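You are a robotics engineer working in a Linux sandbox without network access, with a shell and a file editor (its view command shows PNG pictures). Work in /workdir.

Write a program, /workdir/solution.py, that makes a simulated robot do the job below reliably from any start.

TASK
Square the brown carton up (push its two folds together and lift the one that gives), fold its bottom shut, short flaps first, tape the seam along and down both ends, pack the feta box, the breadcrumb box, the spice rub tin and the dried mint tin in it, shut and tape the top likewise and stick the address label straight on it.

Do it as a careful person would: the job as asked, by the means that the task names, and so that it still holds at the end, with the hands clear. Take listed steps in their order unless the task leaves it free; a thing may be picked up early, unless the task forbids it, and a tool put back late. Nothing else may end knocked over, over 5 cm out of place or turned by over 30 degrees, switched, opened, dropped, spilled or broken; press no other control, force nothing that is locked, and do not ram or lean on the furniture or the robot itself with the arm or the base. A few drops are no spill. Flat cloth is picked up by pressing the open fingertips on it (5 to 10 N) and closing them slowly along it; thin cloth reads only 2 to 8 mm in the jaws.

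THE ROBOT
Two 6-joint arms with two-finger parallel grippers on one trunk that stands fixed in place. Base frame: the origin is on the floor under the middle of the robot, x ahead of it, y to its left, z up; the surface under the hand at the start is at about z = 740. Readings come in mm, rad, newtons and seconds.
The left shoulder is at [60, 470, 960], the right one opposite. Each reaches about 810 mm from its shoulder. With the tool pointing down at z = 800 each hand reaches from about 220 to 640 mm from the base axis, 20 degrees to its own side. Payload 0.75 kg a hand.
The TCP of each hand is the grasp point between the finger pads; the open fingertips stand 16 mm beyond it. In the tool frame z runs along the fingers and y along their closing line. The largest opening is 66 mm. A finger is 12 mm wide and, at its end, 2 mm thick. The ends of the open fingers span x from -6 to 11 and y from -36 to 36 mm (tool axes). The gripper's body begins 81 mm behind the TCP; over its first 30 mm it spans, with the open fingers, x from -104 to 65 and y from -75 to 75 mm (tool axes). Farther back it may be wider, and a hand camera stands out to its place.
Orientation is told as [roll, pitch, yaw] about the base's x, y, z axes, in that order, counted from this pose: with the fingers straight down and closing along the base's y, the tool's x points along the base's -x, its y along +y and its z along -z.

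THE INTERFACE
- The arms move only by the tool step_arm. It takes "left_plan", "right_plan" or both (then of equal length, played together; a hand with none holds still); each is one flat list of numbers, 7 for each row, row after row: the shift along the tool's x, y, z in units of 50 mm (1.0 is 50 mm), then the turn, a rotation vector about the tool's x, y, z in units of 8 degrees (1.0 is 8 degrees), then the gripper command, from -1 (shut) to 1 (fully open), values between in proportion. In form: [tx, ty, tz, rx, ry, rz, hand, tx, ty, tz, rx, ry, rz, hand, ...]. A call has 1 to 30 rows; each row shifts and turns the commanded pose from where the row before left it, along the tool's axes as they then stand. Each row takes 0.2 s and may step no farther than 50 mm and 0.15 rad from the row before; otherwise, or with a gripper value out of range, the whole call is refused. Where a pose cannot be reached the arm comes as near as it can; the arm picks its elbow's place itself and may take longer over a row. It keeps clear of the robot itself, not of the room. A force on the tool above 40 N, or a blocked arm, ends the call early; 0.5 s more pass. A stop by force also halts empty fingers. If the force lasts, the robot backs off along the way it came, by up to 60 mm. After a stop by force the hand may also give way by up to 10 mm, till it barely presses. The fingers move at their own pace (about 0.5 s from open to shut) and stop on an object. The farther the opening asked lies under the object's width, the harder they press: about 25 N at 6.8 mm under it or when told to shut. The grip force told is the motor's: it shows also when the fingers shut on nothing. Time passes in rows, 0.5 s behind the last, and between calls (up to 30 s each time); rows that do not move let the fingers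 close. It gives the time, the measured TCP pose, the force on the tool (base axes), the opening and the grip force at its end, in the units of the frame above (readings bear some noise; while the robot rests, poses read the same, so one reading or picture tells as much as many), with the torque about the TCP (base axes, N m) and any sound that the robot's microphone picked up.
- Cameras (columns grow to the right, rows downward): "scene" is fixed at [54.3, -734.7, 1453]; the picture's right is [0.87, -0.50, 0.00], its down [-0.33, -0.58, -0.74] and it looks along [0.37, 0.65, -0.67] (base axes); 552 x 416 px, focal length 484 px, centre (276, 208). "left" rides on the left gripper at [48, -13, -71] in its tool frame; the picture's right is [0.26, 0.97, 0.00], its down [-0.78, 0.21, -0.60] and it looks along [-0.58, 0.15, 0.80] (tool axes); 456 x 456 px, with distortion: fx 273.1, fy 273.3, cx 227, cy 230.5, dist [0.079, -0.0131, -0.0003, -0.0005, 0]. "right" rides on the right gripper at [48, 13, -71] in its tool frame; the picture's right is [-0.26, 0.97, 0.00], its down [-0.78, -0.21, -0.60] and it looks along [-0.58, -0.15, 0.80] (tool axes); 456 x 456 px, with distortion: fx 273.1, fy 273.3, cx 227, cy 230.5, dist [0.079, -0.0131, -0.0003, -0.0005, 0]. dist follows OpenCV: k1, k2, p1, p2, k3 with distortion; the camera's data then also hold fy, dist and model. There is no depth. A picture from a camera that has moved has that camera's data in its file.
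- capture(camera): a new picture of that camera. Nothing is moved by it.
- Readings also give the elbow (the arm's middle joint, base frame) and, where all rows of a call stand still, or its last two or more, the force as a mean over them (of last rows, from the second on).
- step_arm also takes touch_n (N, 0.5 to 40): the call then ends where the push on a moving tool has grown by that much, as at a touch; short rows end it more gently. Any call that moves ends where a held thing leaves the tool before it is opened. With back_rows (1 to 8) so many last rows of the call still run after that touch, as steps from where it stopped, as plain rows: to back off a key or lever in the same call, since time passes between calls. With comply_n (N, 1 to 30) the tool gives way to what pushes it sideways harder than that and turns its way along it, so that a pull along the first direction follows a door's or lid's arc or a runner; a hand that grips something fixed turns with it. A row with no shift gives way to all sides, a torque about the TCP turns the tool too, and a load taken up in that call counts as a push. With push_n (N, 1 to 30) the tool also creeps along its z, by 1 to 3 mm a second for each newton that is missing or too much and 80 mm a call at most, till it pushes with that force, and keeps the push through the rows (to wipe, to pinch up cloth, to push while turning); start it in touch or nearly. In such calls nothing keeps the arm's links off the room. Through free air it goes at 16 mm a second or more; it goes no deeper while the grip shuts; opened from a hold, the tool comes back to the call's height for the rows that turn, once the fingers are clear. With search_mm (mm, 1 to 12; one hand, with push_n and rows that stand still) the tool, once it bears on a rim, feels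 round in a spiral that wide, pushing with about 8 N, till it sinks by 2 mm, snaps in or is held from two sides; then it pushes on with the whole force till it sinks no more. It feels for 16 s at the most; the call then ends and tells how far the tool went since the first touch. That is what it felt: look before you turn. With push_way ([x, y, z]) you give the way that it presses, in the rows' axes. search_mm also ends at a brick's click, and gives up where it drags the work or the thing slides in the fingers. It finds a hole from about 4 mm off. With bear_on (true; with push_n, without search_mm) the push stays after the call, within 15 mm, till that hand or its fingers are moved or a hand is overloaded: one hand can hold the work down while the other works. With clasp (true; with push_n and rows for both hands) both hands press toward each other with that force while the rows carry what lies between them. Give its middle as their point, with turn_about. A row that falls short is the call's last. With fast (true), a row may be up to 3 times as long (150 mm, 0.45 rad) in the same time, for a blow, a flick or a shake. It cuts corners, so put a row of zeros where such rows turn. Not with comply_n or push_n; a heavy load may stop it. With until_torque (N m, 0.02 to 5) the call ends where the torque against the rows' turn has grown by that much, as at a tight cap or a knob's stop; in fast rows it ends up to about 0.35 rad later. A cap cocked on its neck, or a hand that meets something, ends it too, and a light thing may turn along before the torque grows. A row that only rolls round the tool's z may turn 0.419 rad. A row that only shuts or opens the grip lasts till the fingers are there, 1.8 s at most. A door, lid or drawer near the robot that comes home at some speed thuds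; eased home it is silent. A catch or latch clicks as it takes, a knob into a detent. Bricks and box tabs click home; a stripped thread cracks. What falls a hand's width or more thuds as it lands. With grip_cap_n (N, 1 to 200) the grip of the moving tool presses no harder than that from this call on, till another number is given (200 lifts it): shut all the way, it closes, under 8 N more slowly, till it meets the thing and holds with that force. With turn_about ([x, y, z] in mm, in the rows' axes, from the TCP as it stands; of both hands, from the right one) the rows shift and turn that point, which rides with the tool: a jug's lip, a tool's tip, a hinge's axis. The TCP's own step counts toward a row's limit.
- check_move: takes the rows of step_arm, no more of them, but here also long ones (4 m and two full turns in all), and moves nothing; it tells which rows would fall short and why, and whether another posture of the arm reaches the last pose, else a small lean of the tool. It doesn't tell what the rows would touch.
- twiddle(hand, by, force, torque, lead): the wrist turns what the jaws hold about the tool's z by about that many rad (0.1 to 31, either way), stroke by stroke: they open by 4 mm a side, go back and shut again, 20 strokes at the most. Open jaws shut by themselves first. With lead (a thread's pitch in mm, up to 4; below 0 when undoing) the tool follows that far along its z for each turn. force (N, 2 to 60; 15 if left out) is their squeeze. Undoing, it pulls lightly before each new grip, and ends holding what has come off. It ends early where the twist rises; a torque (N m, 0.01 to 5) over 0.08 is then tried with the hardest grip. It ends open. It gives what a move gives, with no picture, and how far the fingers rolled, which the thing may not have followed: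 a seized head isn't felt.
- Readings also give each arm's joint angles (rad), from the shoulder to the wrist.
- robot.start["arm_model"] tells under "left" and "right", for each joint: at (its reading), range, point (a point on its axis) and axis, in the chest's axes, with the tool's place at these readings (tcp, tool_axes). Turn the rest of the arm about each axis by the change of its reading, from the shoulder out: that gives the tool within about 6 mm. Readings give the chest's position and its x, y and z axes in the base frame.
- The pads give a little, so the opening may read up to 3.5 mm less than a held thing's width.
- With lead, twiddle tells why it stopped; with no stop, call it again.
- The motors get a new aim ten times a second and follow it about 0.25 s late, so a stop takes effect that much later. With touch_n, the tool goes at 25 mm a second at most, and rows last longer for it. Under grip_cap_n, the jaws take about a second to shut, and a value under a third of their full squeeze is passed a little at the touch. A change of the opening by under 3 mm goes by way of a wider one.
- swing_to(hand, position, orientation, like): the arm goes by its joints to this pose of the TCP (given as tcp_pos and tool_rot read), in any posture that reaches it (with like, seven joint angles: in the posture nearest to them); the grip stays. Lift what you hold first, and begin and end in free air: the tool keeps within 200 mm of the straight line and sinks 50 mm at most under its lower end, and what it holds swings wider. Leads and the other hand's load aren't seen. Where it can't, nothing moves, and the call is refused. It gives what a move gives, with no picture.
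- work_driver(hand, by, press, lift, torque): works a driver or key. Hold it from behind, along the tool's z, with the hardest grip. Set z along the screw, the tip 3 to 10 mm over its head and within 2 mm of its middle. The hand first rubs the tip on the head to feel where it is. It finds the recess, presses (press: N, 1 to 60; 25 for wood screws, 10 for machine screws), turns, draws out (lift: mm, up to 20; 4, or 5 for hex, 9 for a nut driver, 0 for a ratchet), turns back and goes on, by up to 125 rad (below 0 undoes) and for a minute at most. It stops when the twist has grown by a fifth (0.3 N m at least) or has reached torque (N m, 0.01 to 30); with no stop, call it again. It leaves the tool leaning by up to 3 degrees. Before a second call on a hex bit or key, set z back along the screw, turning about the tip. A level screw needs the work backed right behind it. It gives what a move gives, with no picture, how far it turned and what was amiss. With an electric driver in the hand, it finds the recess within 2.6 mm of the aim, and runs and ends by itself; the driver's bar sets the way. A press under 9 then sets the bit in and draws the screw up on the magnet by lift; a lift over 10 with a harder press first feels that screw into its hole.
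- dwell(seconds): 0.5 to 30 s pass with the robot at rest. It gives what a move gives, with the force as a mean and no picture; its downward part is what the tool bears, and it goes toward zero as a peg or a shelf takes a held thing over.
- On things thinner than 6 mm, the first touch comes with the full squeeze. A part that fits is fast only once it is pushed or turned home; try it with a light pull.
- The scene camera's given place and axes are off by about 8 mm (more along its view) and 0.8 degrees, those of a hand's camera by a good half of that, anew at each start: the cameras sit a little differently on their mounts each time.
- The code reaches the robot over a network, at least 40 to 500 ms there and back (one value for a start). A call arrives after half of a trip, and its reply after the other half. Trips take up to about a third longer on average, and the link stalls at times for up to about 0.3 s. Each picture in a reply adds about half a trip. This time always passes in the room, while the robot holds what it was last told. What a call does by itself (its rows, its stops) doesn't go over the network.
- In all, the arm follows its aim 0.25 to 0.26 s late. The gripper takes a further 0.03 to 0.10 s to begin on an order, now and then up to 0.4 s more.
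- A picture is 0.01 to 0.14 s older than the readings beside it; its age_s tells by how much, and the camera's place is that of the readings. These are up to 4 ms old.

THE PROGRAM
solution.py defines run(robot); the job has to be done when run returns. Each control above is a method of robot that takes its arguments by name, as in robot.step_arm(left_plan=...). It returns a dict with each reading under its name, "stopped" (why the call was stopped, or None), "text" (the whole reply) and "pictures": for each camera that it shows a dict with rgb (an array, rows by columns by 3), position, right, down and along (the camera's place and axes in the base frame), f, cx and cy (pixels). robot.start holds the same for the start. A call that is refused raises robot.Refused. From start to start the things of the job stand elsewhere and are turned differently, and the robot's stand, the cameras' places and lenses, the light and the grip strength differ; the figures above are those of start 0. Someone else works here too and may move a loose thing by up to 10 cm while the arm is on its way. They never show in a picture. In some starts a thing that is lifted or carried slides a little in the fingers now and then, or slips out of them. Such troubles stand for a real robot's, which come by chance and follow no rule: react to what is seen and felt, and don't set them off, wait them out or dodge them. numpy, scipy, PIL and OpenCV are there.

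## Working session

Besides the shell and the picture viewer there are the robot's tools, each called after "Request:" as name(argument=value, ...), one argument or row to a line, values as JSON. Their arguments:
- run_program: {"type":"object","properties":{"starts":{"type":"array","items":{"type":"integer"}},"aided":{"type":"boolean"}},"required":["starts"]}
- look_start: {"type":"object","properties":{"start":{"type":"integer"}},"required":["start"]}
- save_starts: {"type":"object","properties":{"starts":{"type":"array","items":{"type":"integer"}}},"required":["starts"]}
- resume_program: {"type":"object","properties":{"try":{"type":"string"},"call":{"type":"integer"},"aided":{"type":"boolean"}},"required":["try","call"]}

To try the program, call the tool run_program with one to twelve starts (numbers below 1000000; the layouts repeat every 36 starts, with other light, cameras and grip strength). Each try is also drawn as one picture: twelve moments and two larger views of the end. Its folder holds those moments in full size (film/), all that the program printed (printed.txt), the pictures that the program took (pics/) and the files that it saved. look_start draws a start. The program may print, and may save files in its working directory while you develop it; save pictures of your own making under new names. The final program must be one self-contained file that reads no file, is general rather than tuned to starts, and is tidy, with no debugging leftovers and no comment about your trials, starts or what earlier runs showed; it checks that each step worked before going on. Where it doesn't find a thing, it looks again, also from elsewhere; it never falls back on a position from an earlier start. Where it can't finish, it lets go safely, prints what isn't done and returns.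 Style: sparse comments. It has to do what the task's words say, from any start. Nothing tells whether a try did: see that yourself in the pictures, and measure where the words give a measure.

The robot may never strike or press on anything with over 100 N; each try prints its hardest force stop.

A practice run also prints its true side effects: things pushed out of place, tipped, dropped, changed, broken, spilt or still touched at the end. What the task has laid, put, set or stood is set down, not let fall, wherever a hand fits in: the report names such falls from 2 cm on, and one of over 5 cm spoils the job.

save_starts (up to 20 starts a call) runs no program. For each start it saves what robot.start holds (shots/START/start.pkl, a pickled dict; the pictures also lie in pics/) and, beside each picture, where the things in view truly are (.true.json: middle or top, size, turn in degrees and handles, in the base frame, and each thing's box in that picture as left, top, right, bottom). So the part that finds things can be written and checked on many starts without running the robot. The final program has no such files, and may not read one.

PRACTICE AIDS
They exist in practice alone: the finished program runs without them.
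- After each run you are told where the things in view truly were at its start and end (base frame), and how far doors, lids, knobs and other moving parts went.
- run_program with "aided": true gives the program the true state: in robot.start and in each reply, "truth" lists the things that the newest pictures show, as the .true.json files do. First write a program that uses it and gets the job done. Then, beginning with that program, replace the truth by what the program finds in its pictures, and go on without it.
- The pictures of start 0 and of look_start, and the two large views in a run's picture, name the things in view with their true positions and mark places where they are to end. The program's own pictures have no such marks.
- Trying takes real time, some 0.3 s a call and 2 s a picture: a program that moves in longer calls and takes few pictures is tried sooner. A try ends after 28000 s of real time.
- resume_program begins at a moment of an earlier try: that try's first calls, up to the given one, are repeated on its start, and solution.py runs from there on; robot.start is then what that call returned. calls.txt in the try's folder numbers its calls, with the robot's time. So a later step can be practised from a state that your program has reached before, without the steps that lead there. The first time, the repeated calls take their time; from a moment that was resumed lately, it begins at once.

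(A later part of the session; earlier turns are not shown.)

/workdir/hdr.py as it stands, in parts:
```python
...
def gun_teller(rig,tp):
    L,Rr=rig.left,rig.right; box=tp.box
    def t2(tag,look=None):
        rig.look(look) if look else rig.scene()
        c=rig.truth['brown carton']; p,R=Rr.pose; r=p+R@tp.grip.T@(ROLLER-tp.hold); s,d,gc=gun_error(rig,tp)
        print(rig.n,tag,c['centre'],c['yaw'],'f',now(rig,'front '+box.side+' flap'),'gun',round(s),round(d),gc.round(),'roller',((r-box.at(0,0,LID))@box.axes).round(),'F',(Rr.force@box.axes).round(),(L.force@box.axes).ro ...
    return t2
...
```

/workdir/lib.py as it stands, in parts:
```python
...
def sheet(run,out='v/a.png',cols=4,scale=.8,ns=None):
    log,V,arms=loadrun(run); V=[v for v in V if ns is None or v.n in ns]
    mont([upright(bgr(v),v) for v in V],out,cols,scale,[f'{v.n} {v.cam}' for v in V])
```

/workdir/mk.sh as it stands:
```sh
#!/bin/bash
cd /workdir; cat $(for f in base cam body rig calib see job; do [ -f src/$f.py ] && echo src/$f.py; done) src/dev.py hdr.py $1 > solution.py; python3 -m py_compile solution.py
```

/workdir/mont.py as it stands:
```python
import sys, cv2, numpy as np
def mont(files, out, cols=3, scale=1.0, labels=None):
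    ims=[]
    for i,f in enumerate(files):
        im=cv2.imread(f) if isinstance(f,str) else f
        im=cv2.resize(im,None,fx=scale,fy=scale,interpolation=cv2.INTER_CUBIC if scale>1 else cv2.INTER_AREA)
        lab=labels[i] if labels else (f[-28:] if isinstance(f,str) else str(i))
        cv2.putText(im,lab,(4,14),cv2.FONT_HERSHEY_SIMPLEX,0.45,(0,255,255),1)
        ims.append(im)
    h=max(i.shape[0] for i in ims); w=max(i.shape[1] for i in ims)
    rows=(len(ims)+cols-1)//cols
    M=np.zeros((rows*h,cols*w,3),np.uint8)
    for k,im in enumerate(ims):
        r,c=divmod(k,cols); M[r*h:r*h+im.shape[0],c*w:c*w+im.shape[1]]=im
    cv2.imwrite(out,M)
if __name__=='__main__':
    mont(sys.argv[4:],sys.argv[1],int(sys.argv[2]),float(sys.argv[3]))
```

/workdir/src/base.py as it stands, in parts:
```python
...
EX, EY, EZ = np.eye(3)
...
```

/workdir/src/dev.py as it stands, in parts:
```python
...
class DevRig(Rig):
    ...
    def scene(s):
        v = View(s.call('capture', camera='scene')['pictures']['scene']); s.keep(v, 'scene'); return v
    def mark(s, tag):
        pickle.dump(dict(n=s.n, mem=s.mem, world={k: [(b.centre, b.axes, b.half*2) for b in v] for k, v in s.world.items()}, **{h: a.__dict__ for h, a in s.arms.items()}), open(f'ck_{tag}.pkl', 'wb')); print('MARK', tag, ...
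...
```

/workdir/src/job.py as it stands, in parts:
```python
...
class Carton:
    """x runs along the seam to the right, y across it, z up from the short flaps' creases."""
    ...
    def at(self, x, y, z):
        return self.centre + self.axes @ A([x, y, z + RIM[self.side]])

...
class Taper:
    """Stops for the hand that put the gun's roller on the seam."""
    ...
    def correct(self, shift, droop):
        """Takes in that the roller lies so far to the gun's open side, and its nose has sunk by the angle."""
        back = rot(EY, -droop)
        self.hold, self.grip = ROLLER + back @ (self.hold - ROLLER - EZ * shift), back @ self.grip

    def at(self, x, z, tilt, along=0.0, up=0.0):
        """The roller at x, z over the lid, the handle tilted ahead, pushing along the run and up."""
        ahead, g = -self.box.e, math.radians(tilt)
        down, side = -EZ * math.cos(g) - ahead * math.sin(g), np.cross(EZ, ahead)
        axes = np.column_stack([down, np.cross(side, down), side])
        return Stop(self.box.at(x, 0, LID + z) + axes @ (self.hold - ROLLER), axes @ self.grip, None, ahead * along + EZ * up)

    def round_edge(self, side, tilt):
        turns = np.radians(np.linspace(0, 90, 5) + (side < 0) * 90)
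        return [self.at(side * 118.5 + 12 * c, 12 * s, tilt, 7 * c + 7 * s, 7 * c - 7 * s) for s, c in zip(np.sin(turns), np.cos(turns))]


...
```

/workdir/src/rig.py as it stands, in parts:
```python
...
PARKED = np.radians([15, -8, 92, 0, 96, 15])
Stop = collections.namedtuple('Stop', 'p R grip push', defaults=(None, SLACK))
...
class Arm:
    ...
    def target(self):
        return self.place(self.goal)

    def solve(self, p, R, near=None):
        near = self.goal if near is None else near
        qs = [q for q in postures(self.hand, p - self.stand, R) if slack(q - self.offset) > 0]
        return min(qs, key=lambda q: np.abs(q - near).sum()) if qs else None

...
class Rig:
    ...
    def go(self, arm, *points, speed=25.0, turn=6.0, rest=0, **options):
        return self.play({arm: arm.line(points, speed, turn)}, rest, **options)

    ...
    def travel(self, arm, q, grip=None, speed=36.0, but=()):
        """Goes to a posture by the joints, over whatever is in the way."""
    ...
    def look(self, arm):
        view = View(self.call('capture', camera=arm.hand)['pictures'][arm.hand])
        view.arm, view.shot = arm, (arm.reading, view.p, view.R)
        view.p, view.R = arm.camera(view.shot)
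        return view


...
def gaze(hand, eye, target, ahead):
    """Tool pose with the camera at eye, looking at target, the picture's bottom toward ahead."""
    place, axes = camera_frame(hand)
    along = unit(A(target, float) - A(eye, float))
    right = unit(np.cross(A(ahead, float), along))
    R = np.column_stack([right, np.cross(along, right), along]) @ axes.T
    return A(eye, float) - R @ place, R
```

```bash
cd /workdir && cat src/job.py
```

```text
MID = A([3.75, 0.0, 15.5])
UNDER = A([9.0, 0.0, 15.5])
SHUT = -1.0
RIM = {'lying': 0.0, 'bottom': 177.5, 'top': 100.5}
LID = 8.0


class Carton:
    """x runs along the seam to the right, y across it, z up from the short flaps' creases."""

    def __init__(self, centre, turn, side):
        self.centre, self.turn, self.side = A([centre[0], centre[1], TABLE]), turn, side
        self.e, self.n = heading(turn), heading(turn + 90)
        self.axes = rot(EZ, turn)

    def at(self, x, y, z):
        return self.centre + self.axes @ A([x, y, z + RIM[self.side]])

    def boxes(self, above=85.0, wide=167.0):
        shape = span((-119, 119), (-wide / 2, wide / 2), (0, RIM[self.side] + above))
        return [shape.moved(self.centre, self.axes)]


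def flap_point(angle, radius, off):
    """Inward and upward from the crease to a point outside a flap that is folded in by the angle; and the way to push."""
    s, c = math.sin(math.radians(angle)), math.cos(math.radians(angle))
    return radius * s - off * c, radius * c + off * s, (c, -s)


def clasp_and_turn(rig, path, lift, squeeze, across, skew=0.0):
    """Carries the carton by its end walls along (middle of the hold, turn, roll, left hand's dip, right hand's tilt)."""
    left, right = rig.left, rig.right

    def left_stop(frame, option, gap=0.0, force=squeeze):
        middle, turn, roll, dip, _ = frame
        e = heading(turn)
        R = rot(EZ, option[1]) @ rot(np.cross(EZ, e), dip * option[2]) @ rot(e, roll + option[0]) @ lean(90, e)
        return at(middle - e * (118.5 + gap) - rot(e, roll) @ EZ * skew, R, SHUT, e * force, MID)

    def right_stop(frame, option, gap=0.0, force=squeeze):
        middle, turn, roll, _, tilt = frame
        e = heading(turn)
        return at(middle + e * (118.5 + gap), rot(e, roll + across) @ lean(90 - tilt, -e, option), grip_for(62), -e * force, MID)

    def above(frame, by):
        return (frame[0] + EZ * by, *frame[1:])

    keys = [path[0], above(path[0], lift[0]), *path[1:-1], above(path[-1], lift[1]), above(path[-1], 10)]
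    frames = [tuple(x + (y - x) * t for x, y in zip(a, b)) for a, b in zip(keys, keys[1:])
              for t in np.linspace(0, 1, 2 + int(max(abs(b[1] - a[1]), abs(b[2] - a[2])) / 9))[1:]]
    picks = {}
    lefts = [(r, yaw, k) for yaw in (0, -15, 15) for k in (1, 0.6) for r in (0, 90, 180, -90)]
    for arm, stop, options in ((left, left_stop, lefts), (right, right_stop, (0, 180))):
        ways = {o: [stop(above(path[0], 50), o, 30, 0), stop(path[0], o, 15, 0), *[stop(f, o) for f in frames],
                    stop(path[-1], o, 25, 0)] for o in options}
        picks[arm], q = rig.choose(arm, ways, ('carton', 'arm'))
        rig.travel(arm, q, ways[picks[arm]][0].grip)

    def pair(frame, gap=0.0, force=squeeze):
        return left_stop(frame, picks[left], gap, force), right_stop(frame, picks[right], gap, force)

    rig.both([pair(path[0], 15, 0)], 20)
    rig.settle(left, right, tolerance=2.5)
    rig.both([pair(path[0], 0, 2), pair(path[0])], 5)
    rig.both([pair(f) for f in frames], 15)
    end = above(path[-1], -2)
    rig.both([pair(end), pair(end), pair(end, 0, 0), pair(path[-1], 14, 0)], 4)
    rig.both([pair(above(path[-1], 30), 35, 0)])


def stand_up(rig, tube, goal):
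    start, end = tube.centre + EZ * 113.5, goal.at(0, 30, -46.5)
    middle = (start + end) / 2 * [1, 1, 0] + EZ * (TABLE + 205)
    path = [(start, tube.turn, 0, 24, 10), (middle, (tube.turn + goal.turn) / 2, -50, 0, 15), (end, goal.turn, -90, 10, 26)]
    clasp_and_turn(rig, path, (70, 30), 11, 90, 6)
    rig.world['carton'] = goal.boxes()


def turn_over(rig, box, goal):
    start, end = box.at(0, 0, -70), goal.at(0, 0, -23)
    middle = (start + end) / 2 * [1, 1, 0] + EZ * 950
    path = [(start, box.turn, 0, 20, 26), (middle, -70, 90, 0, 0), (end, goal.turn, 180, 20, -26)]
    clasp_and_turn(rig, path, (70, 90), 16, 0)
    rig.world['carton'] = goal.boxes()


def long_flap(box, side, angle):
    return span((-117, 117), (-2, 2), (0, 81)).moved(box.at(0, side * 82, 4), box.axes @ rot(EX, side * angle))


def fold_short_flaps(rig, box):
    """Leaves the left hand pinning the left flap, and the carton with it."""
    left, right = rig.left, rig.right

    def fold(side, R, angle, off=4.0, force=0.0):
        inward, up, _ = flap_point(angle, np.interp(angle, [0, 100], [55, 38]), off)
        return at(box.at(side * (115 - inward), 28 + 4 * side, up), R, SHUT, -EZ * force, UNDER)

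    tools = {}
    for arm, side, options in ((left, -1, [(k, h, 0) for k in (58, 64) for h in (0, 10, -10, 20, -20, -30)]),
                               (right, 1, [(k, h, 30) for k in (44, 38) for h in (156, 168, 144)])):
        poses = {(k, h, r): lean(k, heading(box.turn + h), r) for k, h, r in options}
        pick, q = rig.choose(arm, {o: [fold(side, R, 0, 35), fold(side, R, 50), fold(side, R, 110)] for o, R in poses.items()})
        tools[side] = poses[pick]
        rig.travel(arm, q, SHUT)
    rig.both([tuple(fold(s, tools[s], 0, 16) for s in (-1, 1))], 15)
    rig.settle(left, right, tolerance=2.0)
    rig.both([tuple(fold(s, tools[s], a) for s in (-1, 1)) for a in range(0, 101, 10)], 10)
    rig.go(left, fold(-1, tools[-1], 110, force=15), speed=4)
    rig.go(right, *[fold(1, tools[1], a, 7) for a in (85, 70, 55)], fold(1, tools[1], 55, 30), speed=12)


def crease_short_flap(rig, box, side):
    """Holds the flap far down for a while, so that it stays flat."""
    right = rig.right

    def press(roll, angle, off=6.0, force=0.0):
        inward, up, (a, b) = flap_point(angle, np.interp(angle, [100, 155], [40, 31]), off)
        R = lean(np.interp(angle, [100, 155], [24, 13]), -side * box.e, roll)
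        return at(box.at(side * (115 - inward), 0, up), R, SHUT, (EZ * b - side * box.e * a) * force, MID)

    ways = {roll: [press(roll, 55, 25), press(roll, 100), press(roll, 155)] for roll in (45, -45, 135, -135)}
    roll, q = rig.choose(right, ways, ('carton', 'table'), enough=7)
    rig.travel(right, q, SHUT, but=['carton'])
    rig.settle(right, tolerance=2.0)
    rig.go(right, *[press(roll, a, force=5) for a in range(55, 156, 10)], speed=10)
    rig.call('dwell', seconds=7)
    rig.go(right, *[press(roll, a, 8) for a in range(145, 70, -10)], speed=8)
    rig.go(right, right.here()._replace(p=right.target[0] + EZ * 70))


def unpin(rig, box):
    p, R = rig.left.target
    rig.go(rig.left, Stop(p + EZ * 14, R), Stop(p + EZ * 45 - box.e * 10, R), Stop(p + EZ * 60 - box.e * 80, R), speed=12)


def back_left_wall(rig, box):
    left = rig.left
    ways = {(k, h): [at(box.at(-118.5 - gap, 0, -22), lean(k, heading(box.turn + h)), SHUT, tip=MID) for gap in (45, 12, 1)]
            for k in (90, 82) for h in (0, 15, -15)}
    pick, q = rig.choose(left, ways)
    rig.travel(left, q, SHUT, but=['carton'])
    rig.go(left, ways[pick][1])
    rig.settle(left, tolerance=2.0)
    rig.go(left, ways[pick][2], speed=6)


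def long_flap_stop(box, side, R, angle, off=0.0, force=None):
    outside = np.interp(angle, [-60, 0, 90], [10, 5, 3.5]) + off
    inward, up, (a, b) = flap_point(angle, np.interp(angle, [-60, 0, 90], [80, 68, 58]), outside)
    force = np.interp(angle, [-50, 0, 25, 90], [1, 2, 5, 5]) if force is None else force
    return at(box.at(-50 - 4 * side, side * (80 - inward), up + 4.3), R, SHUT, (EZ * b - side * box.n * a) * force, A([6, 0, 15.5]))


def reach_long_flap(rig, box, side, start):
    """Takes a hand to the outside of its flap; returns the tool's axes."""
    arm = rig.left if side > 0 else rig.right
    options = [(k, h) for k in (56, 62, 68) for h in (-14, -4, -24, -34, 4)] if side > 0 else [(48, 163), (42, 150)]
    ways = {}
    for k, h in options:
        R = lean(k, heading(box.turn + h))
        ready = long_flap_stop(box, side, R, start, 22, 0)
        ways[k, h] = [ready._replace(p=ready.p + EZ * 45), ready] + [long_flap_stop(box, side, R, a) for a in (start, 45, 90)]
    pick, q = rig.choose(arm, ways, ('carton', 'flaps', 'table', 'arm'))
    rig.travel(arm, q, SHUT, but=['carton'])
    rig.go(arm, ways[pick][1])
    rig.settle(arm, tolerance=2.0)
    return ways[pick][1].R


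def release_long_flaps(rig, box, back, front):
    rig.call('dwell', seconds=5)
    rig.both([(long_flap_stop(box, 1, back, a, 5, 0), long_flap_stop(box, -1, front, a, 5, 0)) for a in range(88, 40, -9)], 9)
    rig.both([tuple(Stop(arm.target[0] + EZ * 40 + box.e * s, arm.target[1]) for arm, s in ((rig.left, -20), (rig.right, 90)))])
    rig.world['carton'] = box.boxes(55)


def fold_bottom(rig, box):
    rig.world['flaps'] = [long_flap(box, side, 0) for side in (-1, 1)]
    fold_short_flaps(rig, box)
    crease_short_flap(rig, box, 1)
    rig.tell('right')
    unpin(rig, box)
    back_left_wall(rig, box)
    crease_short_flap(rig, box, -1)
    rig.tell('left')
    rig.go(rig.left, Stop(rig.left.target[0] - box.e * 30, rig.left.target[1]))
    rig.world['flaps'] += box.boxes(LID)
    front, back = [reach_long_flap(rig, box, side, 0) for side in (-1, 1)]
    del rig.world['flaps']
    rig.tell('ready')
    rig.both([(long_flap_stop(box, 1, back, a), long_flap_stop(box, -1, front, a)) for a in range(0, 91, 10)], 10)
    release_long_flaps(rig, box, back, front)


def hold_seam(rig, box):
    left = rig.left
    ways = {(k, h): [at(box.at(-58, 0, z), lean(k, heading(box.turn + h)), 1.0, tip=UNDER) for z in (85, LID)]
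            for k in (54, 60) for h in (0, 8, -8, 16, -16, -25)}
    pick, q = rig.choose(left, ways)
    rig.travel(left, q, 1.0)
    rig.settle(left, tolerance=2.0)
    down = ways[pick][1]
    rig.go(left, down._replace(push=-EZ * 10), down._replace(push=-EZ * 22), speed=9)
    rig.world['carton'] = box.boxes(LID)


ROLLER = A([141.0, -47.5, 0.0])
HOLD = A([-42.0, -16.5, -7.0])
GUN_GRIP = tool_axes([math.sin(math.radians(40)), 0, -math.cos(math.radians(40))], y=-EY)
GUN_SHAPE = [span((-18, 89), (-43, 63), (-29, 29)), span((-153, -18), (-28, -5), (-17, 17)), span((89, 153), (-60, -5), (-29, 29))]


def gun_way(gun):
    centre, axes = gun
    p, R = centre + axes @ HOLD, axes @ GUN_GRIP
    return [Stop(p + EZ * 100, R), Stop(p + EZ * 45, R), Stop(p, R)]


def take_gun(rig, gun):
    right = rig.right
    high, over, down = gun_way(gun)
    rig.travel(right, rig.choose(right, {0: [high, down]}, ('gun', 'table'))[1], grip_for(48))
    rig.go(right, over)
    rig.settle(right)
    rig.go(right, down, speed=10)
    rig.settle(right)
    rig.fingers(right, 0)
    if not 17 < right.opening < 26:
        raise Failed('the tape gun is not in the hand')
    right.load = 0.45, GUN_GRIP.T @ (A([10, 0, 0]) - HOLD)
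    right.held = (np.vstack([box.edges(25) for box in GUN_SHAPE]) - HOLD) @ GUN_GRIP
    del rig.world['gun']
    rig.go(right, high, speed=15)


class Taper:
    """Stops for the hand that put the gun's roller on the seam."""

    def __init__(self, box):
        self.box, self.hold, self.grip = box, HOLD, GUN_GRIP

    def correct(self, shift, droop):
        """Takes in that the roller lies so far to the gun's open side, and its nose has sunk by the angle."""
        back = rot(EY, -droop)
        self.hold, self.grip = ROLLER + back @ (self.hold - ROLLER - EZ * shift), back @ self.grip

    def at(self, x, z, tilt, along=0.0, up=0.0):
        """The roller at x, z over the lid, the handle tilted ahead, pushing along the run and up."""
        ahead, g = -self.box.e, math.radians(tilt)
        down, side = -EZ * math.cos(g) - ahead * math.sin(g), np.cross(EZ, ahead)
        axes = np.column_stack([down, np.cross(side, down), side])
        return Stop(self.box.at(x, 0, LID + z) + axes @ (self.hold - ROLLER), axes @ self.grip, None, ahead * along + EZ * up)

    def round_edge(self, side, tilt):
        turns = np.radians(np.linspace(0, 90, 5) + (side < 0) * 90)
        return [self.at(side * 118.5 + 12 * c, 12 * s, tilt, 7 * c + 7 * s, 7 * c - 7 * s) for s, c in zip(np.sin(turns), np.cos(turns))]


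def pin_aside(rig, box):
    left = rig.left
    rig.world['lane'] = [span((-330, 120), (-32, 32), (-100, 260)).moved(box.at(0, 0, 0), box.axes)]
    ways = {(k, h): [at(box.at(-62, 58, z), lean(k, heading(box.turn + h)), SHUT, tip=UNDER) for z in (LID + 25, LID)]
            for h in (-46, -38, -54, -30) for k in (56, 62)}
    pick, q = rig.choose(left, ways)
    del rig.world['lane']
    p, R = left.target
    rig.go(left, Stop(p + EZ * 10, R), Stop(p + EZ * 30, R), speed=10)
    rig.play({left: left.swing([q], 25, SHUT)})
    rig.settle(left, tolerance=2.0)
    rig.go(left, ways[pick][1]._replace(push=-EZ * 20), speed=8)
```

```bash
cd /workdir && cat src/dev.py hdr.py exp21.py lib.py dry.py lg.py
```

```text
import pickle, time, os, sys, traceback
np.set_printoptions(suppress=True, linewidth=170, precision=2)
class DevRig(Rig):
    def __init__(s, robot, resume=None):
        Rig.__init__(s, robot); s.n = 0; s.log = []; s.views = []; s.mem = {}; s.truth = {}
        s.note(robot.start)
        if resume:
            st = pickle.load(open(resume, 'rb')); s.n = st['n']; s.mem = st['mem']; s.world = {k: [Box(*b) for b in v] for k, v in st.get('world', {}).items()}
            for h in SIDE: s.arms[h].__dict__.update(st[h])
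    def note(s, o):
        for t in o.get('truth') or []: s.truth[t['name']] = t
    def call(s, name, **kw):
        s.n += 1
        o = Rig.call(s, name, **kw); s.note(o)
        s.log.append((s.n, name, kw, {k: v for k, v in o.items() if k != 'pictures'}, {h: dict(a.__dict__) for h, a in s.arms.items()}))
        if o.get('stopped'): print(s.n, 'STOP', o['stopped'][:160])
        for k in o:
            if 'sound' in k or 'heard' in k: print(s.n, 'SOUND', o[k])
        return o
    obstacles = {}; checks = False
    def play(s, plans, rest=0, **o):
        if s.checks:
            n = max(map(len, plans.values())); worst = {}
            for i in sorted({*range(0, n, 2), n-1}):
                S = {}
                for a in s.arms.values():
                    q, g = plans[a][min(i, len(plans[a])-1)][:2] if a in plans else (a.goal, a.grip); S[a.hand] = arm_shape(a, q, g)
                    if a not in plans: continue
                    D = {k: clearance(S[a.hand][1], b) for k, b in s.world.items() if k != 'carton'}; D['table'] = S[a.hand][1][:, 2].min()-TABLE
                    D['lim'] = math.degrees(slack(q))*1.5; D['reach'] = 605-np.linalg.norm(chain(a.hand, q)[2][3]-shoulder(a.hand)); D['sing'] = abs(math.degrees(q[4]))
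                    for k, d in D.items(): worst[a.hand[0]+':'+k] = min(worst.get(a.hand[0]+':'+k, (1e3, 0)), (round(d), i))
                worst['hands'] = min(worst.get('hands', (1e3, 0)), (round(clearance(S['left'][1], S['right'][0])), i))
            W = [f'{k}={d}@{i}' for k, (d, i) in worst.items() if d < 10]
            if W: print('CHK', s.n+1, f'n={n}', sys._getframe(2).f_code.co_name, *W, file=sys.stderr)
        return Rig.play(s, plans, rest, **o)
    def choose(s, arm, options, *a, **k):
        try: return Rig.choose(s, arm, options, *a, **k)
        finally:
            if s.checks: print('PICK', sys._getframe(1).f_code.co_name, arm.hand, round(s.chose[0]), s.chose[1], file=sys.stderr)
    def furnish(s, T):
        s.obstacles = {n.split()[0]: [Box(t['centre'], rot(EZ, t['yaw']), t['size'])] for n, t in T.items() if 'size' in t and 'centre' in t and 'carton' not in n and 'gun' not in n}
        t = T.get('red tape gun')
        if t: s.obstacles['gun'] = [b.moved(A(t['centre'], float), rot(EZ, t['yaw'])) for b in (span((-18, 89), (-43, 63), (-29, 29)), span((-153, -18), (-27, -6), (-17, 17)), span((89, 153), (-60, 0), (-29, 29)))]
    def look(s, arm):
        v = Rig.look(s, arm); s.keep(v, arm.hand); return v
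    def keep(s, v, cam):
        s.views.append(dict(n=s.n, cam=cam, view={k: x for k, x in v.__dict__.items() if k != 'arm'}, truth=s.log[-1][3].get('truth'), arms={h: dict(a.__dict__) for h, a in s.arms.items()}))
    def scene(s):
        v = View(s.call('capture', camera='scene')['pictures']['scene']); s.keep(v, 'scene'); return v
    def mark(s, tag):
        pickle.dump(dict(n=s.n, mem=s.mem, world={k: [(b.centre, b.axes, b.half*2) for b in v] for k, v in s.world.items()}, **{h: a.__dict__ for h, a in s.arms.items()}), open(f'ck_{tag}.pkl', 'wb')); print('MARK', tag, s.n)
    def show(s, tag='', *arms):
        for a in arms or s.arms.values():
            p, R = a.pose; g, G = a.target
            print(s.n, tag, a.hand[0], p.round(0), 'err', (p-g).round(1), np.degrees(rotvec(R @ G.T)).round(1), 'F', a.force.round(0), 'op', a.opening)
    def angles(s, tag=''):
        T = {t['name']: t for t in s.log[-1][3].get('truth') or []}
        c = T.get('brown carton')
        print(s.n, tag, (c['centre'], c['yaw'], c['tilt']) if c else '-', ' '.join(''.join(w[:2] if i == 0 else w[0] for i, w in enumerate(n.split()[2:]))+f"={t['now']:.0f}" for n, t in sorted(T.items()) if 'now' in t))
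    def save(s):
        pickle.dump(dict(log=s.log, views=s.views), open('log.pkl', 'wb'))
def run(robot):
    rig = DevRig(robot, globals().get('RESUME'))
    try: experiment(rig)
    except Exception: traceback.print_exc(file=sys.stdout, limit=-3)
    finally: rig.save()
def teller(rig):
    L,Rr=rig.left,rig.right
    def tell(tag,look=None):
        rig.look(look) if look else rig.scene()
        TT={t['name']:t for t in rig.log[-1][3]['truth']}; T={n[13:]:t for n,t in TT.items() if 'brown carton' in n}; g=TT.get('red tape gun'); p,R=Rr.pose
        w=rig.mem.get('side','bottom'); pose=true_box(rig)
        print(rig.n,tag,*[f"{n[0]}={t['now']:.0f}" for n,t in sorted(T.items()) if 'now' in t and w in n],*[f"W={t['now']:.0f}" for n,t in T.items() if n=='left wall'],pose and (pose[0].round(),round(pose[1],1)),'e',(L.pose[0]-L.target[0]).round(0),(Rr.pose[0]-Rr.target[0]).round(0),*([(GUN_GRIP@R.T@(A(c)-p)+HOLD).round() for c in (g['centre'],g['handles'][0])] if g and Rr.grip<0 and np.linalg.norm(g['centre']-p)<100 else []))
    return tell
def true_box(rig):
    T={t['name'][13:]:t for t in rig.log[-1][3].get('truth') or [] if 'brown carton' in t['name']}
    for a,b in (('left','right'),('front','back')):
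        for w in ('bottom','top'):
            if f'{a} {w} flap' in T and f'{b} {w} flap' in T:
                p,q=A(T[f'{a} {w} flap']['pivot']),A(T[f'{b} {w} flap']['pivot']); return (p+q)[:2]/2,(bearing(q-p)-(a=='front')*90+135)%180-135
def world_from_truth(rig):
    T=rig.mem['T']
    rig.world={n.split()[0]:[Box(t['centre'],rot(EZ,t['yaw']),t['size'])] for n,t in T.items() if 'size' in t and 'centre' in t and 'carton' not in n and 'gun' not in n}
    t=T['red tape gun']; gun=A(t['centre']),rot(EZ,t['yaw']); rig.world['gun']=[b.moved(*gun) for b in GUN_SHAPE]; return gun
def placed(rig,box):
    p=true_box(rig)
    return box if rig.checks or not p else Carton(p[0],p[1],box.side)
def now(rig,name):
    t=rig.truth.get('brown carton '+name); return t['now'] if t else None
def need(rig,ok,what=''):
    if not rig.checks and not ok: raise Failed('experiment aborted '+what)
def keep(rig,box,tag):
    rig.mem['box']=(box.centre,box.turn,box.side); rig.mark(tag)
def gun_error(rig,tp):
    g=rig.truth['red tape gun']; p,R=rig.right.pose; c,h=[tp.grip@R.T@(A(x)-p)+tp.hold for x in (g['centre'],g['handles'][0])]
    d=math.degrees(math.atan2(h[2]-c[2],93)); return c[2]-141*math.sin(math.radians(d)),d,c
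def gun_teller(rig,tp):
    L,Rr=rig.left,rig.right; box=tp.box
    def t2(tag,look=None):
        rig.look(look) if look else rig.scene()
        c=rig.truth['brown carton']; p,R=Rr.pose; r=p+R@tp.grip.T@(ROLLER-tp.hold); s,d,gc=gun_error(rig,tp)
        print(rig.n,tag,c['centre'],c['yaw'],'f',now(rig,'front '+box.side+' flap'),'gun',round(s),round(d),gc.round(),'roller',((r-box.at(0,0,LID))@box.axes).round(),'F',(Rr.force@box.axes).round(),(L.force@box.axes).round())
    return t2
def ripped(rig,since):
    return any('rip' in str(e[3].get('heard','')) for e in rig.log if e[0]>since)
RESUME='/workdir/runs/045_start25/ck_down.pkl'
def experiment(rig):
    L,Rr=rig.left,rig.right; box=Carton(*rig.mem['box']); tp=Taper(box); tp.correct(-23.6,8.3)
    rig.go(Rr,tp.at(-160,-60,53),tp.at(-160,60,53),speed=12)
    rig.go(L,Stop(L.target[0]+EZ*60,L.target[1],1.))
    rig.travel(Rr,PARKED,speed=24)
    p,R=gaze('left',box.at(-270,0,70),box.at(-90,0,-20),box.e); rig.travel(L,L.solve(p,R),1.); rig.look(L); rig.scene()
import os, pickle, sys
for f in ('base','cam','body','rig','calib','see','job'):
    if os.path.exists(f'/workdir/src/{f}.py'): exec(compile(open(f'/workdir/src/{f}.py').read(),f'/workdir/src/{f}.py','exec'))
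from mont import mont
np.set_printoptions(suppress=True, linewidth=170, precision=2)
import glob
def rundir(run): return sorted(glob.glob(f'/workdir/runs/{run}*'))[0]
def mkarm(d):
    a=Arm.__new__(Arm); a.stand=np.zeros(3); a.__dict__.update(d); return a
def loadrun(run):
    L=pickle.load(open(rundir(run)+'/log.pkl','rb')); V=[]; last=L['log'][-1][4]
    arms={h:mkarm(last[h]) for h in SIDE}
    for e in L['views']:
        v=View.__new__(View); v.__dict__.update(e['view']); v.n=e['n']; v.cam=e['cam']; v.truth={t['name']:t for t in e['truth'] or []}; v.arms={h:mkarm(e['arms'][h]) for h in SIDE}
        for h in SIDE: v.arms[h].offset=arms[h].offset; v.arms[h].stand=arms[h].stand
        if v.cam!='scene': v.arm=arms[v.cam]; v.p,v.R=v.arm.camera(v.shot)
        V.append(v)
    return L['log'],V,arms
def bgr(v): return cv2.cvtColor(v.rgb,cv2.COLOR_RGB2BGR)
def draw(im,v,P,col=(0,255,0),closed=True,k=1):
    P=A(P,float); Q=np.vstack([np.linspace(a,b,8) for a,b in zip(P,np.roll(P,-1,0))][:None if closed else -1])
    if (((Q-v.p)@v.R[:,2])<10).any(): return
    cv2.polylines(im,[(((v.project(Q)+.5)*k-.5)*16).astype(np.int32)],False,col,1,cv2.LINE_AA,4)
def outline(t):
    s=A(t['size']); c=A(t['centre'])
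    if 'tin' in t['name']: a=np.linspace(0,2*np.pi,24); P=np.column_stack([np.cos(a)*s[0]/2,np.sin(a)*s[0]/2,np.full(24,s[2]/2)])
    else: P=A([[-1,-1,1],[1,-1,1],[1,1,1],[-1,1,1]])*s/2
    return P@rot(EZ,t['yaw']).T+c
def flat_outline(T):
    t=T['brown carton']; return A([[-115,-131,10],[275,-131,10],[275,131,10],[-115,131,10]])@rot(EZ,t['yaw']).T+t['centre']
def upright(im,v): return im if v.cam=='scene' else cv2.rotate(im,cv2.ROTATE_180)
def sheet(run,out='v/a.png',cols=4,scale=.8,ns=None):
    log,V,arms=loadrun(run); V=[v for v in V if ns is None or v.n in ns]
    mont([upright(bgr(v),v) for v in V],out,cols,scale,[f'{v.n} {v.cam}' for v in V])
"""Kinematic dry run of a dev solution.py (from its RESUME checkpoint)."""
import pickle, os, sys, io, contextlib, numpy as np
GG={}; exec(compile(open('/workdir/solution.py').read(),'solution.py','exec'),GG); globals().update({k:v for k,v in GG.items() if not k.startswith('__')})
ck=GG['RESUME']; n=pickle.load(open(ck,'rb'))['n']; L=pickle.load(open(os.path.dirname(ck)+'/log.pkl','rb'))['log']
last=[e for e in L if e[0]<=n][-1][3]; last=dict(last)
for e in L:
    if e[0]<=n and 'left_tcp_pos' in e[3]: last.update(e[3])
pic=pickle.load(open('/workdir/shots/0/start.pkl','rb'))['pictures']
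class Fake:
    start=last; rows=0
    def reply(s):
        o=dict(last); o['stopped']=None; o['truth']=list(rig.truth.values())
        for h,a in rig.arms.items():
            q=a.goal-a.offset; o[h+'_joint angles']=np.insert(q,2,0).tolist(); p,R=chain(h,q)[:2]
            o[h+'_tcp_pos']=p.tolist(); o[h+'_tool_rot']=Rot.from_matrix(R@DOWN).as_euler('xyz').tolist(); o[h+'_opening']=max(33*(a.grip+1),GG.get('FAKE_OPEN',21) if a.grip<-.99 else 0)
        return o
    def step_arm(s,**k): s.rows+=max(len(v)//7 for n,v in k.items() if n.endswith('plan'))+4; return s.reply()
    def swing_to(s,**k): return s.reply()
    def dwell(s,**k): return s.reply()
    def capture(s,camera): o=s.reply(); o['pictures']={camera:pic[camera]}; return o
os.chdir('/tmp'); robot=Fake(); rig=DevRig(robot,ck); rig.truth={**rig.mem.get('T',{}),**rig.truth}
out=io.StringIO(); rig.checks=True
try:
    with contextlib.redirect_stdout(out): GG['experiment'](rig)
    print('dry ok',rig.n,'calls',round(robot.rows*.2),'s')
except Exception:
    import traceback; traceback.print_exc(limit=-4,file=sys.stdout); sys.exit(1)
if '-v' in sys.argv: print(out.getvalue())
import sys; from lib import *
log,V,arms=loadrun(sys.argv[1]); lo,hi=int(sys.argv[2]),int(sys.argv[3])
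for n,name,kw,o,A_ in log:
    if lo<=n<=hi and 'left_tcp_pos' in o:
        s=f"{n} {name[:4]} {len(kw.get('left_plan',kw.get('right_plan',[])))//7} t={o['time_s']:.0f}"
        for h in SIDE:
            a=mkarm(A_[h]); p,R=a.pose; s+=f" | {(p+R@MID).round()} e{(p-a.target[0]).round()} F{a.force.round()} {a.opening:.0f}"
        print(s.replace('. ',' ').replace('.]',']'),o.get('heard') or '')
```

```bash
cd /workdir && cat src/calib.py; cat runs/045_start25/printed.txt | tail -40; cat runs/046_start25/printed.txt | tail -30
```

```text
ERROR_SPREAD = np.r_[np.radians([1.2, 0.4, 0.5, 2.5, 1.5, 3.0]), [4.0] * 3, np.radians([0.45] * 3), [1.0, 1.0, 2.0]]


def finger_mask(view):
    """255 where the open fingers leave the picture free."""
    dark = (cv2.blur(view.rgb, (3, 3)).max(2) < 75).astype(np.uint8)
    dark[:150] = 0
    dark = cv2.morphologyEx(dark, cv2.MORPH_OPEN, np.ones((9, 9)))
    _, parts = cv2.connectedComponents(dark)
    border = np.unique(np.r_[parts[:, 0], parts[:, -1], parts[-1]])
    return np.where(np.isin(parts, border[border > 0]), 0, 255).astype(np.uint8)


TOPS = {'blue': 784.0, 'yellow': 788.0, 'red': 786.0, 'green': 790.0, 'white': 815.0}


def colours(view):
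    hue, sat, val = cv2.split(cv2.cvtColor(cv2.blur(view.rgb, (2, 2)), cv2.COLOR_RGB2HSV).astype(int))
    lit = val > 50
    return {'white': (sat < 45) & (val > 170),
            'blue': lit & (hue > 98) & (hue < 125) & (sat > 80),
            'yellow': lit & (hue >= 20) & (hue < 32) & (sat > 150),
            'red': lit & ((hue < 6) | (hue > 172)) & (sat > 110),
            'green': lit & (hue > 45) & (hue < 85) & (sat > 70)}


def level_features(view):
    """SIFT features of the picture as laid onto the level of the goods."""
    scale, level, corner = 0.9, 775.0, A([220.0, -700.0])
    grid = np.stack(np.meshgrid(np.arange(620), np.arange(1330)), -1) * scale + corner
    P = np.dstack([grid, np.full(grid.shape[:2], level)])
    uv = view.project(P).astype(np.float32)
    flat = cv2.remap(cv2.cvtColor(view.rgb, cv2.COLOR_RGB2GRAY), uv, None, cv2.INTER_CUBIC)
    free = cv2.remap(finger_mask(view), uv, None, cv2.INTER_NEAREST)
    free[((P - view.p) @ view.R[:, 2] < 50) | (np.linalg.norm(P - view.p, axis=2) > 620)] = 0
    keys, codes = cv2.SIFT_create(1500, contrastThreshold=0.015).detectAndCompute(flat, cv2.erode(free, np.ones((17, 17))))
    if len(keys) < 10:
        return None
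    xy = A([k.pt for k in keys]) * scale + corner
    rays = (np.column_stack([xy, np.full(len(xy), level)]) - view.p) @ view.R
    at = np.clip(view.project(np.column_stack([xy, np.full(len(xy), level)])).astype(int), 0, view.w - 1)
    height = np.full(len(xy), np.nan)
    for name, mask in colours(view).items():
        if name in TOPS:
            height[cv2.blur(mask.astype(np.float32), (15, 15))[at[:, 1], at[:, 0]] > 0.35] = TOPS[name]
    return dict(xy=xy, height=height, seen=rays[:, :2] / rays[:, 2:], codes=codes, angle=A([k.angle for k in keys]))


def feature_tracks(features):
    parent = {}

    def root(a):
        while parent.setdefault(a, a) != a:
            a = parent[a]
        return a

    matcher = cv2.BFMatcher()
    for i, a in enumerate(features):
        for j, b in enumerate(features[:i]):
            if a is None or b is None:
                continue
            pairs = A([(m.queryIdx, m.trainIdx) for m, n in matcher.knnMatch(a['codes'], b['codes'], 2)
                       if m.distance < 0.75 * n.distance], int).reshape(-1, 2)
            near = np.linalg.norm(a['xy'][pairs[:, 0]] - b['xy'][pairs[:, 1]], axis=1) < 120
            upright = np.abs((a['angle'][pairs[:, 0]] - b['angle'][pairs[:, 1]] + 180) % 360 - 180) < 25
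            pairs = pairs[near & upright]
            if len(pairs) < 12:
                continue
            _, good = cv2.findEssentialMat(a['seen'][pairs[:, 0]], b['seen'][pairs[:, 1]], np.eye(3), cv2.RANSAC, 0.99, 0.004)
            if good is not None and good.sum() >= 10:
                for m, n in pairs[good.ravel() > 0]:
                    parent[root((i, m))] = root((j, n))
    groups = {}
    for key in list(parent):
        groups.setdefault(root(key), []).append(key)
    return [g for g in groups.values() if len({i for i, _ in g}) == len(g) > 1]


def camera_jacobian(view):
    """How the camera's place and turn change with the arm's 15 errors."""
    _, R, P, axes = chain(view.arm.hand, view.shot[0] + view.arm.offset)
    J = np.zeros((6, 15))
    J[:3, :6], J[3:, :6] = np.cross(axes, view.p - view.arm.stand - P).T, axes.T
    J[:3, 6:9] = J[3:, 9:12] = R
    J[:3, 12:] = np.eye(3)
    return J


def adjust(arms, views, features):
    """Fits joint offsets and camera mounts to the features; returns the errors' covariance."""
    tracks = feature_tracks(features)
    if len(tracks) < 30:
        return np.diag(np.tile(ERROR_SPREAD, 2) ** 2)
    cam = A([i for g in tracks for i, _ in g])
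    point = A([k for k, g in enumerate(tracks) for _ in g])
    seen = A([features[i]['seen'][m] for g in tracks for i, m in g])
    X = A([[*np.mean([features[i]['xy'][m] for i, m in g], 0), 770.0] for g in tracks])
    height = A([np.median([features[i]['height'][m] for i, m in g]) for g in tracks])
    prior = np.tile(ERROR_SPREAD, 2) ** -2.0
    for scale in (30, 20, 10, 6, 4, 3, 2, 1.5, 1, 1, 0.7, 0.7, 0.6, 0.6):
        JV = np.zeros((len(views), 6, 30))
        for k, view in enumerate(views):
            first = 15 * arms.index(view.arm)
            JV[k, :, first:first + 15] = camera_jacobian(view)
        R, w = A([v.R for v in views])[cam], X[point] - A([v.p for v in views])[cam]
        Y = np.einsum('nij,ni->nj', R, w)
        Y[:, 2] = np.maximum(Y[:, 2], 30)
        miss = (Y[:, :2] / Y[:, 2:] - seen) * 273
        JX = np.zeros((len(cam), 2, 3))
        JX[:, 0, 0] = JX[:, 1, 1] = 1 / Y[:, 2]
        JX[:, :, 2] = -Y[:, :2] / Y[:, 2:] ** 2
        weight = 2 / np.sqrt(1 + (miss ** 2).sum(1) / scale ** 2)
        JX = 273 * weight[:, None, None] * JX @ R.transpose(0, 2, 1)
        JE = np.concatenate([-JX, np.cross(JX, w[:, None])], 2) @ JV[cam]
        miss *= weight[:, None]
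        V, W, g = np.tile(np.eye(3) * 1e-4, (len(X), 1, 1)), np.zeros((len(X), 30, 3)), np.zeros((len(X), 3))
        np.add.at(V, point, JX.transpose(0, 2, 1) @ JX)
        np.add.at(W, point, JE.transpose(0, 2, 1) @ JX)
        np.add.at(g, point, np.einsum('nij,ni->nj', JX, miss))
        if scale < 3:
            above = np.nan_to_num(X[:, 2] - height, nan=1e3)
            firm = 1.5 / (1 + (above / (3 * scale)) ** 2) ** 2
            V[:, 2, 2] += firm
            g[:, 2] += firm * above
        Vi = np.linalg.inv(V)
        errors = np.concatenate([np.r_[a.offset, a.mount, a.stand] for a in arms])
        H = np.einsum('nia,nib->ab', JE, JE) - np.einsum('nak,nbk->ab', W @ Vi, W) + np.diag(prior)
        step = -np.linalg.solve(H, np.einsum('nia,ni->a', JE, miss) - np.einsum('nak,nk->a', W @ Vi, g) + prior * errors)
        X -= np.einsum('nij,nj->ni', Vi, g + np.einsum('nak,a->nk', W, step))
        for arm, e in zip(arms, (errors + step).reshape(2, 15)):
            arm.goal = arm.goal + e[:6] - arm.offset
            arm.offset, arm.mount, arm.stand = e[:6], e[6:12], e[12:]
        for view in views:
            view.p, view.R = view.arm.camera(view.shot)
    return np.linalg.inv(H)


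SURVEY = {'left': [[36, 42, 50, 27, 95, 50], [19, 11, 94, 38, 62, 94], [43, 15, 95, 27, 37, 122],
                   [30, -31, 143, 61, 26, 66], [13, 35, 68, 44, 108, -9], [75, 0, 112, -40, 88, -19]],
          'right': [[27, 37, 57, 52, 84, 67], [39, 17, 79, 23, 47, 136], [62, 50, 33, 2, 63, 136],
                    [58, 23, 90, 44, 25, 50], [58, 38, 48, -25, 73, -81], [72, 45, 46, -34, 111, -21]]}


def calibrate(rig):
    """The hands look at the table from many postures; that tells where they truly are."""
    views = []
    rig.swing_to(rig.right, PARKED)
    rig.swing_to(rig.left, np.radians(SURVEY['left'][0]))
    for arm in (rig.left, rig.right):
        for k, posture in enumerate(SURVEY[arm.hand]):
            plans = {arm: arm.swing([np.radians(posture)], speed=42)}
            if k == 0 and arm is rig.right:
                plans[rig.left] = rig.left.swing([PARKED], speed=42)
                plans[arm] = arm.wait(4) + plans[arm]
            rig.play(plans, rest=1)
            views.append(rig.look(arm))
    spread = adjust([rig.left, rig.right], views, [level_features(v) for v in views])
    rig.spread = spread
    return views
148 SOUND rip, rip
149 edge [347.0, -282.0, 871.0] -50.0 f 90.3 gun -4 1 [ 3.  2. -1.] roller [104.  -1.  13.] F [4. 7. 8.] [ 3. -1. 33.]
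150 SOUND rip, rip
151 top [347.0, -282.0, 871.0] -50.0 f 90.4 gun 0 0 [3. 1. 1.] roller [37. -4. 13.] F [2. 4. 9.] [ 2.  1. 33.]
MARK top 152
157 aside [347.0, -282.0, 871.0] -50.0 f 90.3 gun 1 0 [3. 1. 1.] roller [37. -5. 13.] F [1. 3. 8.] [12.  1. 25.]
MARK aside 157
158 SOUND rip, rip, rip, rip
160 far [347.0, -282.0, 871.0] -50.0 f 90.3 gun 4 0 [-1.  5.  4.] roller [-113.   -3.   -0.] F [ 7. -6. -3.] [ 2.  1. 25.]
MARK far 160
161 SOUND snap
162 down [347.0, -282.0, 871.0] -50.0 f 90.3 gun 2 0 [2. 1. 3.] roller [-126.   -8.  -84.] F [-6.  1. -1.] [ 2.  1. 24.]
MARK down 162
```

```bash
cd /workdir && cat > exp22.py <<'EOF'
RESUME='/workdir/runs/045_start25/ck_aside.pkl'
def experiment(rig):
    L,Rr=rig.left,rig.right; box=Carton(*rig.mem['box']); tp=Taper(box); tp.correct(-23.6,8.3); t2=gun_teller(rig,tp) if not rig.checks else (lambda *a:None)
    G=78
    rig.go(Rr,tp.at(-30,12,45,9,-10),tp.at(-92,12,G,9,-10),speed=12); t2('far')
    rig.mark('far')
    rig.go(Rr,*tp.round_edge(-1,G),speed=8); t2('edge')
    rig.go(Rr,tp.at(-130.5,-30,G,-12,-7),speed=8); t2('30')
    rig.go(Rr,tp.at(-130.5,-76,G,-12,-7),speed=8); t2('down')
    rig.mark('down')
    for g in (70,62,55,49):
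        n=rig.n
        rig.go(Rr,tp.at(-130.5,-76,g,-10,-7),speed=8,turn=3); t2(f'g{g}')
        if any('snap' in str(e[3].get('heard','')) for e in rig.log): break
    rig.go(Rr,tp.at(-165,-70,g),tp.at(-165,60,53),speed=12)
    rig.go(L,Stop(L.target[0]+EZ*60,L.target[1],1.))
    rig.travel(Rr,PARKED,speed=24)
    rig.mark('cut')
    p,R=gaze('left',box.at(-270,0,70),box.at(-90,0,-20),box.e); rig.travel(L,L.solve(p,R),1.); rig.look(L); rig.scene()
EOF
./mk.sh exp22.py && python3 dry.py
```

```text
dry ok 171 calls 33 s
```

Request:
resume_program(
  try="045_start25",
  call=157,
  aided=true,
)

```text
start 25: the program ran to its end; ended at 354 s after 16 calls; force stops 0; side effects: kit gun is still touched; picture: runs/047_start25/film.png
truly, at the start (base frame, mm): brown carton middle [460.0, -163.0, 742.0], turned -90.0 degrees; feta box middle [443.0, 239.0, 766.0], turned -92.0 degrees; brown carton inside top [415.0, -163.0, 823.0], turned -90.0 degrees; breadcrumb box middle [347.0, 243.0, 768.0], turned -92.0 degrees; spice rub tin middle [439.0, 129.0, 767.0], turned 178.0 degrees; dried mint tin middle [343.0, 133.0, 769.0], turned 178.0 degrees; address label middle [581.0, 60.0, 815.0], turned -90.0 degrees; goods board middle [393.0, 193.0, 744.0], turned 178.0 degrees; brown carton left bottom flap middle [372.0, -128.0, 748.0], turned to 0.0 degrees (shut 90.0, open 0.0); brown carton front bottom flap middle [368.0, -163.0, 742.0], turned to 0.0 degrees (shut 90.0, open 0.0); brown carton left wall middle [459.0, -128.0, 748.0], turned to 2.0 degrees (shut 90.0, open 0.0); label feeder middle [607.0, 60.0, 777.0], turned -90.0 degrees; brown carton back bottom flap middle [369.0, -323.0, 751.0], turned to 0.0 degrees (shut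 90.0, open 0.0); brown carton right bottom flap middle [373.0, -358.0, 745.0], turned to -0.0 degrees (shut 90.0, open 0.0); brown carton back wall middle [460.0, -323.0, 751.0], turned to 178.0 degrees (shut 90.0, open 0.0); brown carton left top flap middle [547.0, -127.0, 748.0], turned to 0.0 degrees (shut 90.0, open 0.0)
truly, at the end (base frame, mm): brown carton middle [361.0, -295.0, 871.0], turned -50.0 degrees; feta box middle [443.0, 239.0, 766.0], turned -92.0 degrees; brown carton inside top [424.0, -243.0, 916.0], turned -50.0 degrees; breadcrumb box middle [347.0, 243.0, 768.0], turned -92.0 degrees; spice rub tin middle [439.0, 129.0, 767.0], turned 178.0 degrees; dried mint tin middle [343.0, 133.0, 769.0], turned 178.0 degrees; address label middle [581.0, 60.0, 815.0], turned -90.0 degrees; red tape gun middle [330.0, -413.0, 1063.0], turned 174.0 degrees; brown carton left bottom flap middle [375.0, -186.0, 918.0], turned to 90.0 degrees (shut 90.0, open 0.0); brown carton left wall middle [350.0, -154.0, 871.0], turned to 88.7 degrees (shut 90.0, open 0.0); brown carton front bottom flap middle [393.0, -269.0, 922.0], turned to 90.3 degrees (shut 90.0, open 0.0); brown carton right bottom flap middle [475.0, -302.0, 918.0], turned to 90.0 degrees (shut 90.0, open 0.0); brown carton back bottom flap middle [458.0, -219.0, 922.0], turned to 90.2 degrees (shut 90.0, open 0.0); brown carton left top flap middle [350.0, -154.0, 784.0], turned to 0.0 degrees (shut 90.0, open 0.0); brown carton right wall middle [500.0, -333.0, 871.0], turned to 88.7 degrees (shut 90.0, open 0.0); brown carton back wall middle [489.0, -192.0, 871.0], turned to 91.3 degrees (shut 90.0, open 0.0)
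truly, parts that move: brown carton left bottom flap turns from 90 (shut) to 0 (open) degrees: 0 at the start, 0 to 91 on the way, 90 at the end; brown carton front bottom flap turns from 90 (shut) to 0 (open) degrees: 0 at the start, 0 to 90.4 on the way, 90.3 at the end; brown carton left wall turns from 90 (shut) to 0 (open) degrees: 2 at the start, 2 to 88.7 on the way, 88.7 at the end; brown carton back bottom flap turns from 90 (shut) to 0 (open) degrees: 0 at the start, 0 to 90.4 on the way, 90.2 at the end; brown carton right bottom flap turns from 90 (shut) to 0 (open) degrees: -0 at the start, -0 to 90.9 on the way, 90 at the end; brown carton back wall turns from 90 (shut) to 0 (open) degrees: 178 at the start, 91.3 to 178 on the way, 91.3 at the end; brown carton left top flap turns from 90 (shut) to 0 (open) degrees: 0 at the start, 0 to 0 on the way, 0 at the end; brown carton front top flap turns from 90 (shut) to 0 (open) degrees: 0.4 at the start, 0.4 to 2.5 on the way, 1.1 at the end
158 SOUND rip, rip, rip
159 far [347.0, -282.0, 871.0] -50.0 f 90.3 gun 2 1 [0. 5. 3.] roller [-104.    0.    0.] F [ 8. -4. -1.] [ 2. -0. 25.]
MARK far 159
160 SOUND snap, rip
161 edge [347.0, -282.0, 871.0] -50.0 f 90.3 gun 0 1 [1. 3. 4.] roller [-130.   -2.   -1.] F [-1. -3.  5.] [ 1. -1. 25.]
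163 30 [348.0, -284.0, 871.0] -50.0 f 90.3 gun 7 -1 [-3.  7.  5.] roller [-129.    2.  -17.] F [-18.   3.  10.] [ 2. -0. 24.]
164 STOP stopped in row 6 (right hand): the arm was blocked; the commanded pose is now the measured one
165 down [346.0, -285.0, 871.0] -50.0 f 90.3 gun -1 0 [-6. 12. -1.] roller [-123.    5.  -35.] F [-1.  1. -1.] [-1. -1.  2.]
MARK down 165
166 STOP stopped in row 6 (right hand): the arm was blocked; the commanded pose is now the measured one
167 g70 [357.0, -296.0, 871.0] -49.0 f 90.3 gun 0 0 [-6. 12. -1.] roller [-119.    6.  -33.] F [-3.  1.  0.] [ 0. -0.  1.]
169 SOUND snap
MARK cut 170
```

```bash
cd /workdir && python3 lg.py 047 157 172; python3 -c "
from lib import *
sheet('047',cols=3,scale=.9)"; ls runs/047_start25/film
```

```text
158 step 26 t=325 | [ 415 -149  927] e[-1 -0 -3] F[ 1 -2 25] 0 | [253 -19 989] e[-12   6 -14] F[ 2 -9 -1] 22 rip, rip, rip
160 step 8 t=328 | [ 415 -149  927] e[-1 -0 -3] F[-0 -1 25] 0 | [238   3 986] e[-3 -0 -5] F[-3 -1  5] 22 snap, rip
162 step 4 t=330 | [ 415 -149  926] e[-2  0 -4] F[ 1 -2 24] 0 | [240   5 966] e[-1  1  4] F[-9 15 10] 24 
164 step 6 t=333 | [ 416 -149  927] e[-0  0 -4] F[-1  0  2] 0 | [241   6 931] e[ 0  2 14] F[-0  1 -1] 27 
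166 step 6 t=336 | [ 416 -149  927] e[-0  0 -4] F[ 0 -0  1] 0 | [253  -6 967] e[ 6 -2 30] F[-1  2  0] 27 
168 step 19 t=341 | [ 416 -149  927] e[-0  0 -4] F[-0  0  1] 0 | [ 244  -11 1122] e[-1 -9 10] F[-1 -0 -8] 22 
169 step 4 t=343 | [ 417 -143 1061] e[ 1  7 69] F[-0  1 -5] 66 | [ 245  -11 1123] e[-0 -9 11] F[-1  2 -7] 22 snap
170 step 30 t=350 | [ 417 -142 1066] e[ 0  7 74] F[ 1 -2 -3] 66 | [ 361 -396 1076] e[-0 -6 -4] F[8 2 0] 22 
171 step 12 t=353 | [292 -91 995] e[ 1 -6 63] F[ 1 -3  3] 66 | [ 361 -395 1076] e[-1 -5 -4] F[ 7  2 -1] 22 
00_301s.png
01_318s.png
02_319s.png
03_319s.png
04_325s.png
05_328s.png
06_330s.png
07_333s.png
08_336s.png
09_336s.png
10_354s.png
11_354s.png
```

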